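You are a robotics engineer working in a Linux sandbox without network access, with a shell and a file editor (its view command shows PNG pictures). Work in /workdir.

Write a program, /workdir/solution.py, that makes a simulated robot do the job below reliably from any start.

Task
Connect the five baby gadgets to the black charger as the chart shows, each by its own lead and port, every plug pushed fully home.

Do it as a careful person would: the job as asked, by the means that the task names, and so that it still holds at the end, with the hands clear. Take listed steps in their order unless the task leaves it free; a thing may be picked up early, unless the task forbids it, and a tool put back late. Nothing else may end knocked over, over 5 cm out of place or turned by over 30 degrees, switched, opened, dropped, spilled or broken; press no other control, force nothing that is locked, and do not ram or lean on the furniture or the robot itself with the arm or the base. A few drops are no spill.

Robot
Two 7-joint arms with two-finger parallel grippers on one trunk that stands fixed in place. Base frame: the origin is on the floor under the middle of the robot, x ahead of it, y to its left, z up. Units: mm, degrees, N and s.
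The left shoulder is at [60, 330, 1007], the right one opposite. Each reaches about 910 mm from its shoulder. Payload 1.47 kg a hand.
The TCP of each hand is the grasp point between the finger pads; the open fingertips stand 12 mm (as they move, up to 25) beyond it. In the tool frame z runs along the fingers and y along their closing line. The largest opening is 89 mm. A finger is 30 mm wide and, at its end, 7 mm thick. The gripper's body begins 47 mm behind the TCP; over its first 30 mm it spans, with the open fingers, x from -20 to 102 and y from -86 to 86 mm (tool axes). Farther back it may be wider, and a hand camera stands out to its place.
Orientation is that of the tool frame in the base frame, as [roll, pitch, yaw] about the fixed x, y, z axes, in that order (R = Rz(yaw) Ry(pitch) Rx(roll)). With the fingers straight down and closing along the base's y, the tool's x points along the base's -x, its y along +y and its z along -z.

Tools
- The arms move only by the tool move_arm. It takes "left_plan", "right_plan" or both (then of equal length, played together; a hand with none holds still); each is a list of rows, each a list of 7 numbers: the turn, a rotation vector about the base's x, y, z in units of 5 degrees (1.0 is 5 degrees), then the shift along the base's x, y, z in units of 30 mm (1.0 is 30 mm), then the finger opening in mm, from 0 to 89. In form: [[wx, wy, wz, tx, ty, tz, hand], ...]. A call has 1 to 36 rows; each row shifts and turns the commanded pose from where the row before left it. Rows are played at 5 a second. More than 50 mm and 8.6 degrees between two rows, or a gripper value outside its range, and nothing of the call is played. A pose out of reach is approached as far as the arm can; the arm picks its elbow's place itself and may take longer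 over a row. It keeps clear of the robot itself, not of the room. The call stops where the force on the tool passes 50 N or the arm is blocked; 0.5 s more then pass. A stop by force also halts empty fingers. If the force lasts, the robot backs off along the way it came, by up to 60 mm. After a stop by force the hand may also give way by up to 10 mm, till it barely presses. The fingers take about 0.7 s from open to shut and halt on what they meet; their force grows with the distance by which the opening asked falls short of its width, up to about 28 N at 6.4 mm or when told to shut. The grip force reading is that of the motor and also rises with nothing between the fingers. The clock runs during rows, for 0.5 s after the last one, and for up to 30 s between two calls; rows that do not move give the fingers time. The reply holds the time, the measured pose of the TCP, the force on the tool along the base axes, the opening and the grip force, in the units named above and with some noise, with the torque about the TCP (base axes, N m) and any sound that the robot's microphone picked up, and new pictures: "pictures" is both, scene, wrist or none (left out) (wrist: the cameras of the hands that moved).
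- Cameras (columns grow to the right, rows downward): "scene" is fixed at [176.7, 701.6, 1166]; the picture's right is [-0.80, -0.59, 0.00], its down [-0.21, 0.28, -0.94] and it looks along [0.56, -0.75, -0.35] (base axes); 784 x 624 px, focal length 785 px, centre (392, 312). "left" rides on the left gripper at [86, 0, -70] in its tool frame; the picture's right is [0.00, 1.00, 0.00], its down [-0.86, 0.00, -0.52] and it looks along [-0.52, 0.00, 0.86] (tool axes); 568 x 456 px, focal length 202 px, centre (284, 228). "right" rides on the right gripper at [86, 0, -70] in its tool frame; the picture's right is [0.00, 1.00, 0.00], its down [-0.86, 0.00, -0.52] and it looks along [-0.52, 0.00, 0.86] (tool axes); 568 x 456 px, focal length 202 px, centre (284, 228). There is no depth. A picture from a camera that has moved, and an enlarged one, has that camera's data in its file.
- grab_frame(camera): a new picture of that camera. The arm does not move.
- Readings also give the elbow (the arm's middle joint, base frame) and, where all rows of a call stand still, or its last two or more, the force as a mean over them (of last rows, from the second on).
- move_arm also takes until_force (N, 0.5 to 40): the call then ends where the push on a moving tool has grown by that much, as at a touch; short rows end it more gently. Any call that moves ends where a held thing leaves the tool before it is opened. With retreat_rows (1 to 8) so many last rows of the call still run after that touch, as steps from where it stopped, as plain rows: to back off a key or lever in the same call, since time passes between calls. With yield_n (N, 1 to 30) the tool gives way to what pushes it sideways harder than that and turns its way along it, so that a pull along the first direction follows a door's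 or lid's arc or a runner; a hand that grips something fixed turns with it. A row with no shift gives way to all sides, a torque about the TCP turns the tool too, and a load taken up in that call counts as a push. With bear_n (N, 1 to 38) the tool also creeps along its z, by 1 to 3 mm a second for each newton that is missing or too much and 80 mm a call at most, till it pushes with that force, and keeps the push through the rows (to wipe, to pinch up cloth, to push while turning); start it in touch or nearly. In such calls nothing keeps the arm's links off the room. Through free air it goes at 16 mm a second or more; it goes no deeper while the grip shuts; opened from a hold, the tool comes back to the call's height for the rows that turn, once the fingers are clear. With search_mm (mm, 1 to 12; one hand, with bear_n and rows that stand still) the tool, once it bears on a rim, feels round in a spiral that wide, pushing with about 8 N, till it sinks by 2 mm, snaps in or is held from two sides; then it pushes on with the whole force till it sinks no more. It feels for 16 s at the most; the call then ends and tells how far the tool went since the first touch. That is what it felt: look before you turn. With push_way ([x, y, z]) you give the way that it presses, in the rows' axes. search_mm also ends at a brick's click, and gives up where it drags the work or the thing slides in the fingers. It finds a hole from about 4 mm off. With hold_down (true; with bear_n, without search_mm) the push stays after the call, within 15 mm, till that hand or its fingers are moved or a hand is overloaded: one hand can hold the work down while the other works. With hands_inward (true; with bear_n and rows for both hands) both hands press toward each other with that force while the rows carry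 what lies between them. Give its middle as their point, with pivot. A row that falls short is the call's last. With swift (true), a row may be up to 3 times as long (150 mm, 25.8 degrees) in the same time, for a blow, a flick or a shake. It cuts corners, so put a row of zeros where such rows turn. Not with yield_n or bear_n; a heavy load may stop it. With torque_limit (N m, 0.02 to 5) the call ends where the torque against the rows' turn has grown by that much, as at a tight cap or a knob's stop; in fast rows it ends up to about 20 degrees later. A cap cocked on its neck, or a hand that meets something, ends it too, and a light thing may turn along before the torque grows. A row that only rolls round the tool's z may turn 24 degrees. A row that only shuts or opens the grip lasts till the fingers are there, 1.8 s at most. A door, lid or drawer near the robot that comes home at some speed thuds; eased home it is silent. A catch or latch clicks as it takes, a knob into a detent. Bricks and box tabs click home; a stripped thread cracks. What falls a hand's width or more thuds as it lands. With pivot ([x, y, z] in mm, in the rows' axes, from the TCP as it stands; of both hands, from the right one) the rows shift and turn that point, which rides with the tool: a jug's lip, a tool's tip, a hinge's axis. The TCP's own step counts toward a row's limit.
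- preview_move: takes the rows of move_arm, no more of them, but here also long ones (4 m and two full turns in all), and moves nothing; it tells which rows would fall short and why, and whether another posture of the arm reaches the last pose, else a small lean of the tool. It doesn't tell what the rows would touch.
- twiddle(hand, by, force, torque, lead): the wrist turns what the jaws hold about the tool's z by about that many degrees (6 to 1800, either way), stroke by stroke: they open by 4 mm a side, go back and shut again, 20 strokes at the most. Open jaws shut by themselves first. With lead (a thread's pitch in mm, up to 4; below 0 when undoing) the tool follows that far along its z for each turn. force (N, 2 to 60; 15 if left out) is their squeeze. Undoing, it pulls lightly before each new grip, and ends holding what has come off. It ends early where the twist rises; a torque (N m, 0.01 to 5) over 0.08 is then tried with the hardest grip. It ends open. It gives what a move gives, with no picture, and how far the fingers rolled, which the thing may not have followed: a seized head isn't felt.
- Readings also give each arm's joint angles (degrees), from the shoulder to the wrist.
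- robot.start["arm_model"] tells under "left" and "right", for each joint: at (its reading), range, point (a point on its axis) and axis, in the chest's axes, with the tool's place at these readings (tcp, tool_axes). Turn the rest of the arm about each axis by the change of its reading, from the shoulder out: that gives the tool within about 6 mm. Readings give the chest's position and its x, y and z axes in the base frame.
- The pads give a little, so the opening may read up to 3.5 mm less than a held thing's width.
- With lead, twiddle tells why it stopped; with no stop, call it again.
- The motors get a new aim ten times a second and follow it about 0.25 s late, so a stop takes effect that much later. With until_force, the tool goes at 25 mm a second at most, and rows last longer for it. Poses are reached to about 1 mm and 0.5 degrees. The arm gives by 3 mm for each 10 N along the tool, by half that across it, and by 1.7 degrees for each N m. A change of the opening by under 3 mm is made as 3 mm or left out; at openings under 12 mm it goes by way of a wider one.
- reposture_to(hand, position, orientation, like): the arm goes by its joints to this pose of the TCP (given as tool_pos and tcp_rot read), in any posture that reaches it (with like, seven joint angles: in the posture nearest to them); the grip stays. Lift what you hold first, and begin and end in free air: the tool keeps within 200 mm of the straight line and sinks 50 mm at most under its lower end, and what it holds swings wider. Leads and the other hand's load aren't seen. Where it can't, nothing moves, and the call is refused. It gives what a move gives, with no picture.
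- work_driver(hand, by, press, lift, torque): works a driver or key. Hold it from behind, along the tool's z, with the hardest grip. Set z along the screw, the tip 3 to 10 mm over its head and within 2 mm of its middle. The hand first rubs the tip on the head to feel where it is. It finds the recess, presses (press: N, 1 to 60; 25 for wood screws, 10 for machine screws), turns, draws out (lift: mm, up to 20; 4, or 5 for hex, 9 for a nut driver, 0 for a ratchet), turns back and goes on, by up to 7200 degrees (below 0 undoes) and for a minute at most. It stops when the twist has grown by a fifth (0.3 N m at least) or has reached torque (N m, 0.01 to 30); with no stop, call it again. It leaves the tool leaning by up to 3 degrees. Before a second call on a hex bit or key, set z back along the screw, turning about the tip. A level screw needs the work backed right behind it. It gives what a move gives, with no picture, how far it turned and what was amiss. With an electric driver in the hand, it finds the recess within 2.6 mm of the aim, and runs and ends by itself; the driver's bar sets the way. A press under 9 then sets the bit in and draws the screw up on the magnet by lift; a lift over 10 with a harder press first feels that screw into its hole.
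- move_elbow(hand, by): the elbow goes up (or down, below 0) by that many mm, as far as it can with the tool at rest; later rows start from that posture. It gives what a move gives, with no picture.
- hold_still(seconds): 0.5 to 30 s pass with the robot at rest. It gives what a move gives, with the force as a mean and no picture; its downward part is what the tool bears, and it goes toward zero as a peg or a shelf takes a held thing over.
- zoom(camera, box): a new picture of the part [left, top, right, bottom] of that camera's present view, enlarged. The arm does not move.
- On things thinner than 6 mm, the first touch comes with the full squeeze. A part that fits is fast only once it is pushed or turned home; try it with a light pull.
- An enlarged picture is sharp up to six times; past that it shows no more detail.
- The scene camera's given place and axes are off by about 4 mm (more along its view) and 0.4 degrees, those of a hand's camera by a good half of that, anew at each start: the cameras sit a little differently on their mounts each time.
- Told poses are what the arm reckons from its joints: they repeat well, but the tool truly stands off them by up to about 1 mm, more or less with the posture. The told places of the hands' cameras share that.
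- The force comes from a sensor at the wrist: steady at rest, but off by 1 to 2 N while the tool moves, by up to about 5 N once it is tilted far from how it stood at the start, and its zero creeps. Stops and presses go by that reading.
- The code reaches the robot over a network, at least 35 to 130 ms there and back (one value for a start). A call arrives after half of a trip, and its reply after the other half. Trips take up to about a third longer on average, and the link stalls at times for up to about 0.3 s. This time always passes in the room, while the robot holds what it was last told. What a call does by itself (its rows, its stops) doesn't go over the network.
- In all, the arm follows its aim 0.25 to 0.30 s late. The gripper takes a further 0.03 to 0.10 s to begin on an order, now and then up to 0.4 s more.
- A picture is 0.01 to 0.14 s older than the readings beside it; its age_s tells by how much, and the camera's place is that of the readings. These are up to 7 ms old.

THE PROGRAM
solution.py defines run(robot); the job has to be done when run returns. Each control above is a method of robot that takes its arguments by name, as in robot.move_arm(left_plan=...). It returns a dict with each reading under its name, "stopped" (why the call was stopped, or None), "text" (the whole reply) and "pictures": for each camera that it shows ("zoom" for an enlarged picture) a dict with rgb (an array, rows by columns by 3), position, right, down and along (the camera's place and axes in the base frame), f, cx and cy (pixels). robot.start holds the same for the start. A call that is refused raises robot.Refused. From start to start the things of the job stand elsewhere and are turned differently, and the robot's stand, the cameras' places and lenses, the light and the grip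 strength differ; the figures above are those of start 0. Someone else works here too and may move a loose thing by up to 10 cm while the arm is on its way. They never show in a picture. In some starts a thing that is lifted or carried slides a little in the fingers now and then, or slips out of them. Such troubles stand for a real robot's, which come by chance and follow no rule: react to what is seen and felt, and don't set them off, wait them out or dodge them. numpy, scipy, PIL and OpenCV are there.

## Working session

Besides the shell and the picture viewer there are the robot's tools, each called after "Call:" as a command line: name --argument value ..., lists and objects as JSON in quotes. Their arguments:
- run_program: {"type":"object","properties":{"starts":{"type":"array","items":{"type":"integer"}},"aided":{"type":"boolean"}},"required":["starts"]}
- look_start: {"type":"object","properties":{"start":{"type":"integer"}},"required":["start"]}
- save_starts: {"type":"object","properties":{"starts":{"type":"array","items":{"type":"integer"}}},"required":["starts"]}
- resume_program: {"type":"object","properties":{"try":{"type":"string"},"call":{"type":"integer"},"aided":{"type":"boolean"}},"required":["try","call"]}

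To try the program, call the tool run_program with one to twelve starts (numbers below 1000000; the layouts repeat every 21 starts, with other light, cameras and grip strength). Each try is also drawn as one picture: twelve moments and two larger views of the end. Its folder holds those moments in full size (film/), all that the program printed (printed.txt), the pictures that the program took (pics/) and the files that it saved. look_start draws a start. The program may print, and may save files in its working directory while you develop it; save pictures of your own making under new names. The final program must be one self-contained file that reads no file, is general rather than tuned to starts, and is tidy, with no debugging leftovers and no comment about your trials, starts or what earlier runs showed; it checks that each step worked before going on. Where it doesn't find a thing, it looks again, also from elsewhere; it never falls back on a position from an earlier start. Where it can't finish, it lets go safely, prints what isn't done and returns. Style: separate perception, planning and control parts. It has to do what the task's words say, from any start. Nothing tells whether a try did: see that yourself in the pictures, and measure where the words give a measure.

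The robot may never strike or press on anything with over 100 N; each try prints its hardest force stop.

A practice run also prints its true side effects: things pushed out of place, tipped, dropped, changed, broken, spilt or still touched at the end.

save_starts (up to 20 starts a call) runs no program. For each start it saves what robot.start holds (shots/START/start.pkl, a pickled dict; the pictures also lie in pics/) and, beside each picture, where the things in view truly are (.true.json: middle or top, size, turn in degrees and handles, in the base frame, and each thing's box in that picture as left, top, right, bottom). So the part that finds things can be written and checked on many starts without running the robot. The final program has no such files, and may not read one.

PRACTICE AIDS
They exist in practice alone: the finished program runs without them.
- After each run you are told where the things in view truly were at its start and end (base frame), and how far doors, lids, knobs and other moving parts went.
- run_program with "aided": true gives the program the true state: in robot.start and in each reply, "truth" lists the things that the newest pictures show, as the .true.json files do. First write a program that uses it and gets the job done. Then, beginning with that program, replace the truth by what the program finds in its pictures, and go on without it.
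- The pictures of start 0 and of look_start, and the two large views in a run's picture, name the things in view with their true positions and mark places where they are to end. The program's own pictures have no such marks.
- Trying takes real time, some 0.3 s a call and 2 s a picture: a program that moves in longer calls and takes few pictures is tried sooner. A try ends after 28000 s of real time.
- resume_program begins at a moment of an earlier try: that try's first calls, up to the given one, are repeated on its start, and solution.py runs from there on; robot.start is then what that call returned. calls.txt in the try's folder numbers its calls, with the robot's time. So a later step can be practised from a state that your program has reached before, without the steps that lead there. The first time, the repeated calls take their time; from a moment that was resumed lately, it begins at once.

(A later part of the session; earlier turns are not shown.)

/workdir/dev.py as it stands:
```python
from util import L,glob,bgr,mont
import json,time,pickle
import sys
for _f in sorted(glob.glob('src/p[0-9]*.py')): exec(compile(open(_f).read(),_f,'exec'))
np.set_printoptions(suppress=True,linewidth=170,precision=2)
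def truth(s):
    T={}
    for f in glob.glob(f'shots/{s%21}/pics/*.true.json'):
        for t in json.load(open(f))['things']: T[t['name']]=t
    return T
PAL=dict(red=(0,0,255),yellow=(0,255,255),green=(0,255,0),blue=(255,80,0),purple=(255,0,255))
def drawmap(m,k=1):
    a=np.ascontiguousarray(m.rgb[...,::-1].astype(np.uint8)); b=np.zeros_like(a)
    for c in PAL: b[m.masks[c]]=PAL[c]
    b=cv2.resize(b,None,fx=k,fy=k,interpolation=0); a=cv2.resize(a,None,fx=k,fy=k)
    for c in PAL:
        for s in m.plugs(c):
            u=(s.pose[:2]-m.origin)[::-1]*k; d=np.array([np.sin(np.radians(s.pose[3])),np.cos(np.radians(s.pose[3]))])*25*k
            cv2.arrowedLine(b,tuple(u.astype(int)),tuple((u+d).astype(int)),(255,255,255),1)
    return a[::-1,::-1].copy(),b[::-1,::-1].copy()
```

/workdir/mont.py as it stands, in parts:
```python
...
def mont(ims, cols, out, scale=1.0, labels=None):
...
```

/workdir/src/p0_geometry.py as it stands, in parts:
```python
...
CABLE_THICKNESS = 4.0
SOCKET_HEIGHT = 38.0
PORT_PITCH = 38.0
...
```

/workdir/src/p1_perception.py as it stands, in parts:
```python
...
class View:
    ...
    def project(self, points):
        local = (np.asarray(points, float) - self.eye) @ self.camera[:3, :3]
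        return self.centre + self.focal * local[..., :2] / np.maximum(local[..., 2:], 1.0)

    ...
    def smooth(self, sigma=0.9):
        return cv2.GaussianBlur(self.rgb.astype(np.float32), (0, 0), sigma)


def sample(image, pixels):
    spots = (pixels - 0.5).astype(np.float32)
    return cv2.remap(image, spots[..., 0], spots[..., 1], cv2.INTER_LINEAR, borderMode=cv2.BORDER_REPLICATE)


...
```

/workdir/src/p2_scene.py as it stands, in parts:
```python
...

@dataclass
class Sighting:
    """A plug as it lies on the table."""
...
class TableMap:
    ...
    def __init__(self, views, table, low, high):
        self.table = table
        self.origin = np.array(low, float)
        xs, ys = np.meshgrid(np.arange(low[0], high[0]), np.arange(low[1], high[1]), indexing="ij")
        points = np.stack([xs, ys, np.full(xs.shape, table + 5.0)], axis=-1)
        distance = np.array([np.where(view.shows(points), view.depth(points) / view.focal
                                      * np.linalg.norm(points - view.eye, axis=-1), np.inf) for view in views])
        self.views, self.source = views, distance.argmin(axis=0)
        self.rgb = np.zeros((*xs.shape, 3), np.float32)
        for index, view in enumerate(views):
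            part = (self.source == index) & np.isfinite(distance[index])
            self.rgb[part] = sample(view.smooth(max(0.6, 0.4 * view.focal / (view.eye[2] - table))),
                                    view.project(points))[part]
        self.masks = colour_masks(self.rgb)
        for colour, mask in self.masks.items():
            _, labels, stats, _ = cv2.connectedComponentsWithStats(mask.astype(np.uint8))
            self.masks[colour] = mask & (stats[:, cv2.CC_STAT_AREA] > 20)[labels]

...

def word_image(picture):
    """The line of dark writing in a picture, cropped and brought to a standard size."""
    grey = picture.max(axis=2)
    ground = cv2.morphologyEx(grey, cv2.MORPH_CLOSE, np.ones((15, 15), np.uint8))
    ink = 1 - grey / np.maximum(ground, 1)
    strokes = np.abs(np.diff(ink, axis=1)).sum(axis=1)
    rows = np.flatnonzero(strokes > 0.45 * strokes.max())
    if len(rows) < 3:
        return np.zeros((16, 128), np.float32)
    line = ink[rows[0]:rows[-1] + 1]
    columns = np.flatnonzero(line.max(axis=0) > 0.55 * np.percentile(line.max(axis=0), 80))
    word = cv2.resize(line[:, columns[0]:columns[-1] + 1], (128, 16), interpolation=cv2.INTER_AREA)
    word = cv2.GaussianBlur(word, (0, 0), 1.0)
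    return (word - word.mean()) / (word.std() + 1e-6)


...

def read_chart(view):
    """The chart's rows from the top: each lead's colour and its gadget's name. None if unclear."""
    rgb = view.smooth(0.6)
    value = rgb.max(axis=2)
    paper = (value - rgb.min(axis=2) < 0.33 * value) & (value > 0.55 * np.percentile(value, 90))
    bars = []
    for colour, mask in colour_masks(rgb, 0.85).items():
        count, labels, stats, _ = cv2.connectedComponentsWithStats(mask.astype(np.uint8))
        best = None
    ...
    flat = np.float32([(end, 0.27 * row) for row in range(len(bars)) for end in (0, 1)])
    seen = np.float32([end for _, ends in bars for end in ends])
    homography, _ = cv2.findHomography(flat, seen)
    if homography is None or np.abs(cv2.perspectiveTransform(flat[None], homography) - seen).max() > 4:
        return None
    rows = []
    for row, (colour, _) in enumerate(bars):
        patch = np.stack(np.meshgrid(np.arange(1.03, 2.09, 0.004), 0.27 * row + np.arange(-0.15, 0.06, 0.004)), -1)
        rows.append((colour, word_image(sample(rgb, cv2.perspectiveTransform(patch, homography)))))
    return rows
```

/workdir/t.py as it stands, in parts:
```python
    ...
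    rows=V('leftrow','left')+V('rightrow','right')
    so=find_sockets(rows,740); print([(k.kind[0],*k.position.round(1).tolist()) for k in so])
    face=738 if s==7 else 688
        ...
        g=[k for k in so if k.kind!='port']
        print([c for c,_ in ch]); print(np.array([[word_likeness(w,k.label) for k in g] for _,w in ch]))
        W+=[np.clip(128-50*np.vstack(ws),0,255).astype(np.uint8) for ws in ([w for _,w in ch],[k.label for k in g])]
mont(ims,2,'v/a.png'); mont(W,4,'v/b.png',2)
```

View /workdir/v/a.png

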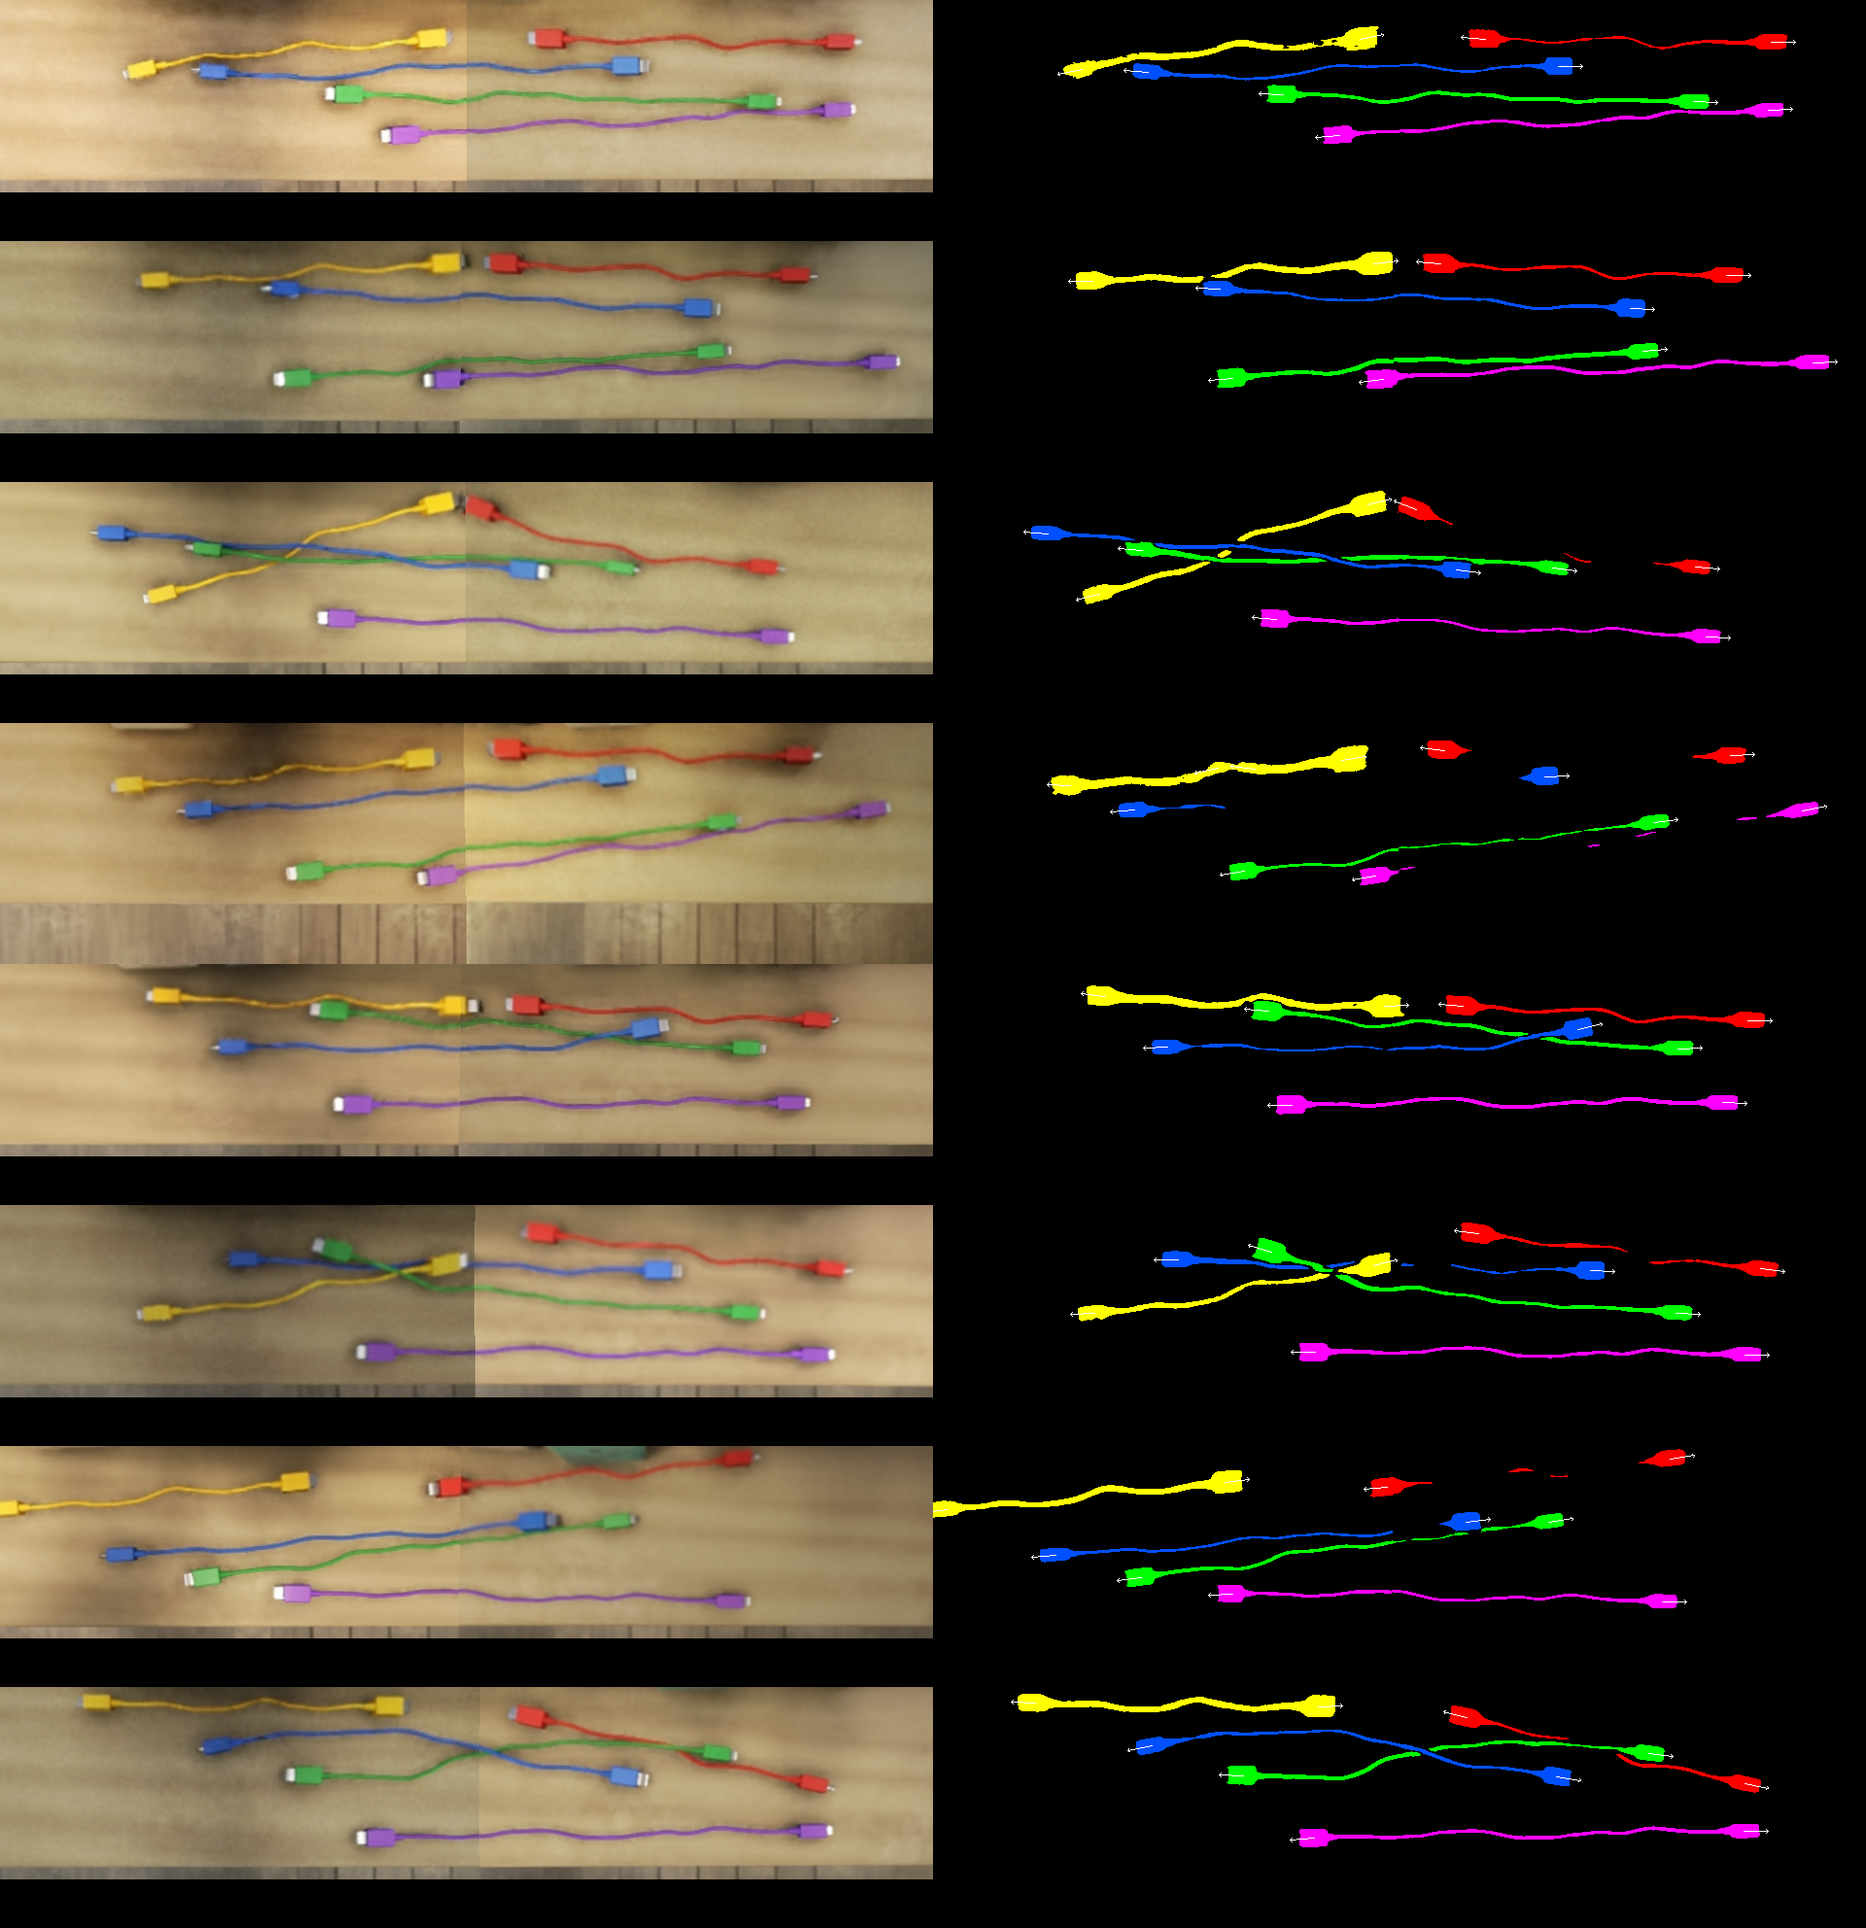

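View /workdir/v/b.png

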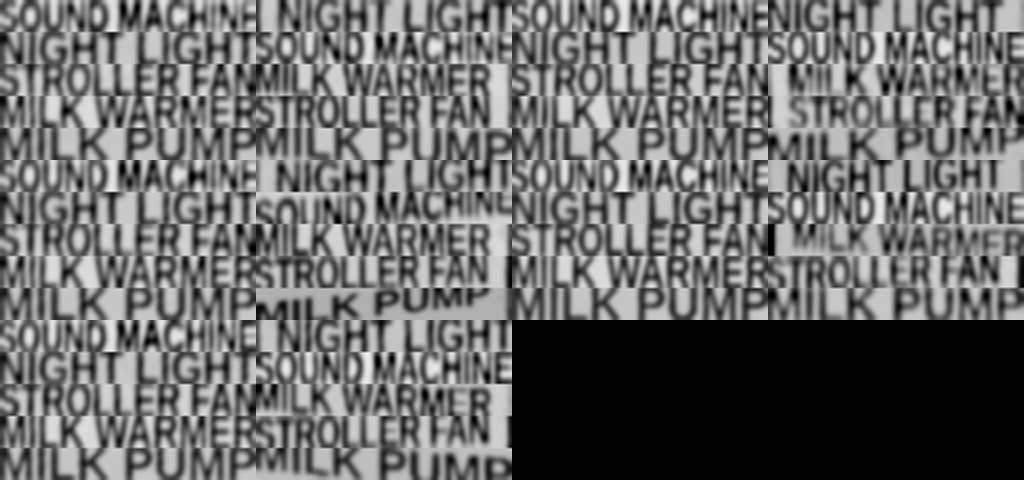

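```bash
cd /workdir; python - <<'E'
s=open('src/p2_scene.py').read()
a=s.index('def word_image'); b=s.index('def read_chart')
s=s[:a]+'''def ink_of(picture):
    """How strongly each pixel belongs to dark writing."""
    grey = picture.max(axis=2)
    return 1 - grey / np.maximum(cv2.morphologyEx(grey, cv2.MORPH_CLOSE, np.ones((15, 15), np.uint8)), 1)


def cropped_word(ink):
    strokes = np.abs(np.diff(ink, axis=1)).sum(axis=1)
    rows = np.flatnonzero(strokes >= 0.45 * strokes.max())
    peaks = ink[rows[0]:rows[-1] + 1].max(axis=0)
    columns = np.flatnonzero(peaks >= 0.55 * np.percentile(peaks, 80))
    return ink[max(rows[0] - 4, 0):rows[-1] + 5, columns[0]:columns[-1] + 1]


def face_text(view, position):
    """The strip of a gadget's face that bears its name."""
    across, up = np.meshgrid(np.arange(48, -48, -0.3), np.arange(34, 9, -0.3))
    return ink_of(sample(view.smooth(0.5), view.project(position + np.stack([0 * up, across, up], axis=-1))))


def word_likeness(word, strip):
    """How well a word from the chart matches somewhere on a strip, at whatever size."""
    scores = [0.0]
    for width in np.arange(0.6, 0.92, 0.008) * strip.shape[1]:
        for stretch in (0.85, 1.0, 1.15):
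            height = min(stretch * width * word.shape[0] / word.shape[1], strip.shape[0])
            template = cv2.resize(word, (int(width), max(int(height), 1)))
            scores.append(cv2.matchTemplate(strip, template, cv2.TM_CCOEFF_NORMED).max())
    return max(scores)


'''+s[b:]
s=s.replace("word_image(sample(rgb, cv2.perspectiveTransform(patch, homography)))","cropped_word(ink_of(sample(rgb, cv2.perspectiveTransform(patch, homography))))")
s=s.replace('''            self.rgb[part] = sample(view.smooth(max(0.6, 0.4 * view.focal / (view.eye[2] - table))),
                                    view.project(points))[part]
''','''            if part.any():
                blur = max(0.5, 0.4 * view.focal / (view.eye[2] - table))
                colours = sample(view.smooth(blur), view.project(points))[part]
                self.rgb[part] = colours * WOOD / np.median(colours, axis=0)
''')
s=s.replace('''@dataclass
class Sighting:''','''WOOD = np.float32([150, 126, 90])


@dataclass
class Sighting:''')
open('src/p2_scene.py','w').write(s)
s=open('src/p0_geometry.py').read().replace("SOCKET_HEIGHT = 38.0","SOCKET_HEIGHT = 37.0"); open('src/p0_geometry.py','w').write(s)
s=open('t.py').read()
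s=s.replace("        W+=","        #W+=").replace("; mont(W,4,'v/b.png',2)","").replace("print([(k.kind[0],*k.position.round(1).tolist()) for k in so])","print()").replace("print([c for c,_ in ch]); print(np.array([[word_likeness(w,k.label) for k in g] for _,w in ch]))","t=time.time(); A=np.array([[word_likeness(w,k.label) for k in g] for _,w in ch]); print(A.argmax(1),A.max(1),np.sort(A,1)[:,-2],time.time()-t)")
open('t.py','w').write(s)
E
python t.py
```

```text
2 table 741.4521704692722 0.25 
    sr 1,1 2 w15 | lr 0,-1 0 w17 | sy 1,-4 -5 w15 | ly 0,2 4 w21 | sg 0,-1 0 w14 | lg -0,-2 1 w17 | sb -0,-1 2 w14 | lb 0,1 2 w16 | lp -0,-3 2 w16 | sp 0,-1 1 w12
4 table 739.6993349959907 0.25 
    sr 2,1 2 w15 | lr 2,1 -3 w18 | sy 1,-2 -4 w18 | ly 0,2 3 w22 | lg 1,-2 -4 w17 | sg 2,-1 2 w14 | lb 2,-0 2 w17 | sb 0,-2 -1 w14 | lp 1,-2 3 w17 | sp 2,-0 -1 w14
[1 0 3 2 4] [0.94 0.93 0.94 0.91 0.8 ] [0.47 0.4  0.45 0.46 0.41] 2.4470627307891846
5 table 738.9129307767867 0.28 
    sr -1,0 1 w13 | lr 0,-0 1 w17 | sy -0,-1 -2 w15 | ly -0,1 1 w21 | sg 1,0 84 w11 | lg 1,-0 -67 w13 | lb 0,3 -0 w15 | sb -0,-0 -1 w13 | sp -0,-1 -1 w14 | lp -1,-2 -2 w17
[1 0 3 2 4] [0.94 0.92 0.91 0.9  0.76] [0.46 0.4  0.49 0.49 0.41] 2.4655463695526123
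7 table 738.69055823587 0.21 
    sr 3,-0 3 w16 | lr 3,-2 -4 w18 | sy 2,-4 -7 w17 | ly 1,5 4 w21 | lg 1,-2 1 w16 | sg 3,-2 1 w13 | sb 1,-2 -2 w14 | lb 3,-1 -4 w17 | lp 1,-3 -1 w16 | sp 2,-2 1 w13
8 table 739.7501933163205 0.24 
    sr 1,-0 1 w15 | lr 1,-1 -3 w18 | ly 0,5 6 w21 | sy 1,-3 -4 w18 | sg -0,-1 1 w14 | lg -0,-1 2 w19 | sb 0,-0 -1 w14 | lb 1,1 1 w18 | lp 0,-2 0 w18 | sp -0,-1 -2 w14
[1 0 3 2 4] [0.65 0.91 0.85 0.94 0.48] [0.45 0.43 0.37 0.39 0.43] 2.3860397338867188
13 table 738.9936643972521 0.25 
    sr 0,-1 3 w14 | lr 1,-3 -2 w18 | sy 1,-2 0 w15 | ly -0,0 4 w20 | sg 0,-2 1 w14 | lg 0,-2 3 w21 | lb 0,-1 0 w16 | sb 1,-1 1 w15 | sp -0,-1 -1 w13 | lp 0,-2 0 w18
14 table 740.2360992890642 0.29 
    lr 1,-2 -0 w17 | sr 1,1 2 w16 | sy -0,-3 -1 w15 | ly 0,3 3 w21 | lg -0,-0 -1 w17 | sg 1,0 1 w13 | sb -0,0 0 w13 | lb 1,3 3 w17 | sp -0,-1 0 w13 | lp -1,-3 3 w17
[1 0 3 2 4] [0.95 0.88 0.84 0.75 0.94] [0.46 0.39 0.46 0.48 0.42] 2.4762954711914062
18 table 738.8823943897037 0.26 
    sr 2,2 4 w14 | lr 0,1 0 w17 | ly 2,3 3 w21 | sy 1,-1 -2 w18 | lg 1,-1 -1 w18 | sg 1,0 0 w14 | lb 2,2 -1 w16 | sb 1,-0 0 w14 | lp 0,-2 0 w17 | sp 1,0 -1 w13
[1 0 3 2 4] [0.92 0.96 0.89 0.83 0.61] [0.44 0.42 0.49 0.45 0.45] 2.424199104309082
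```

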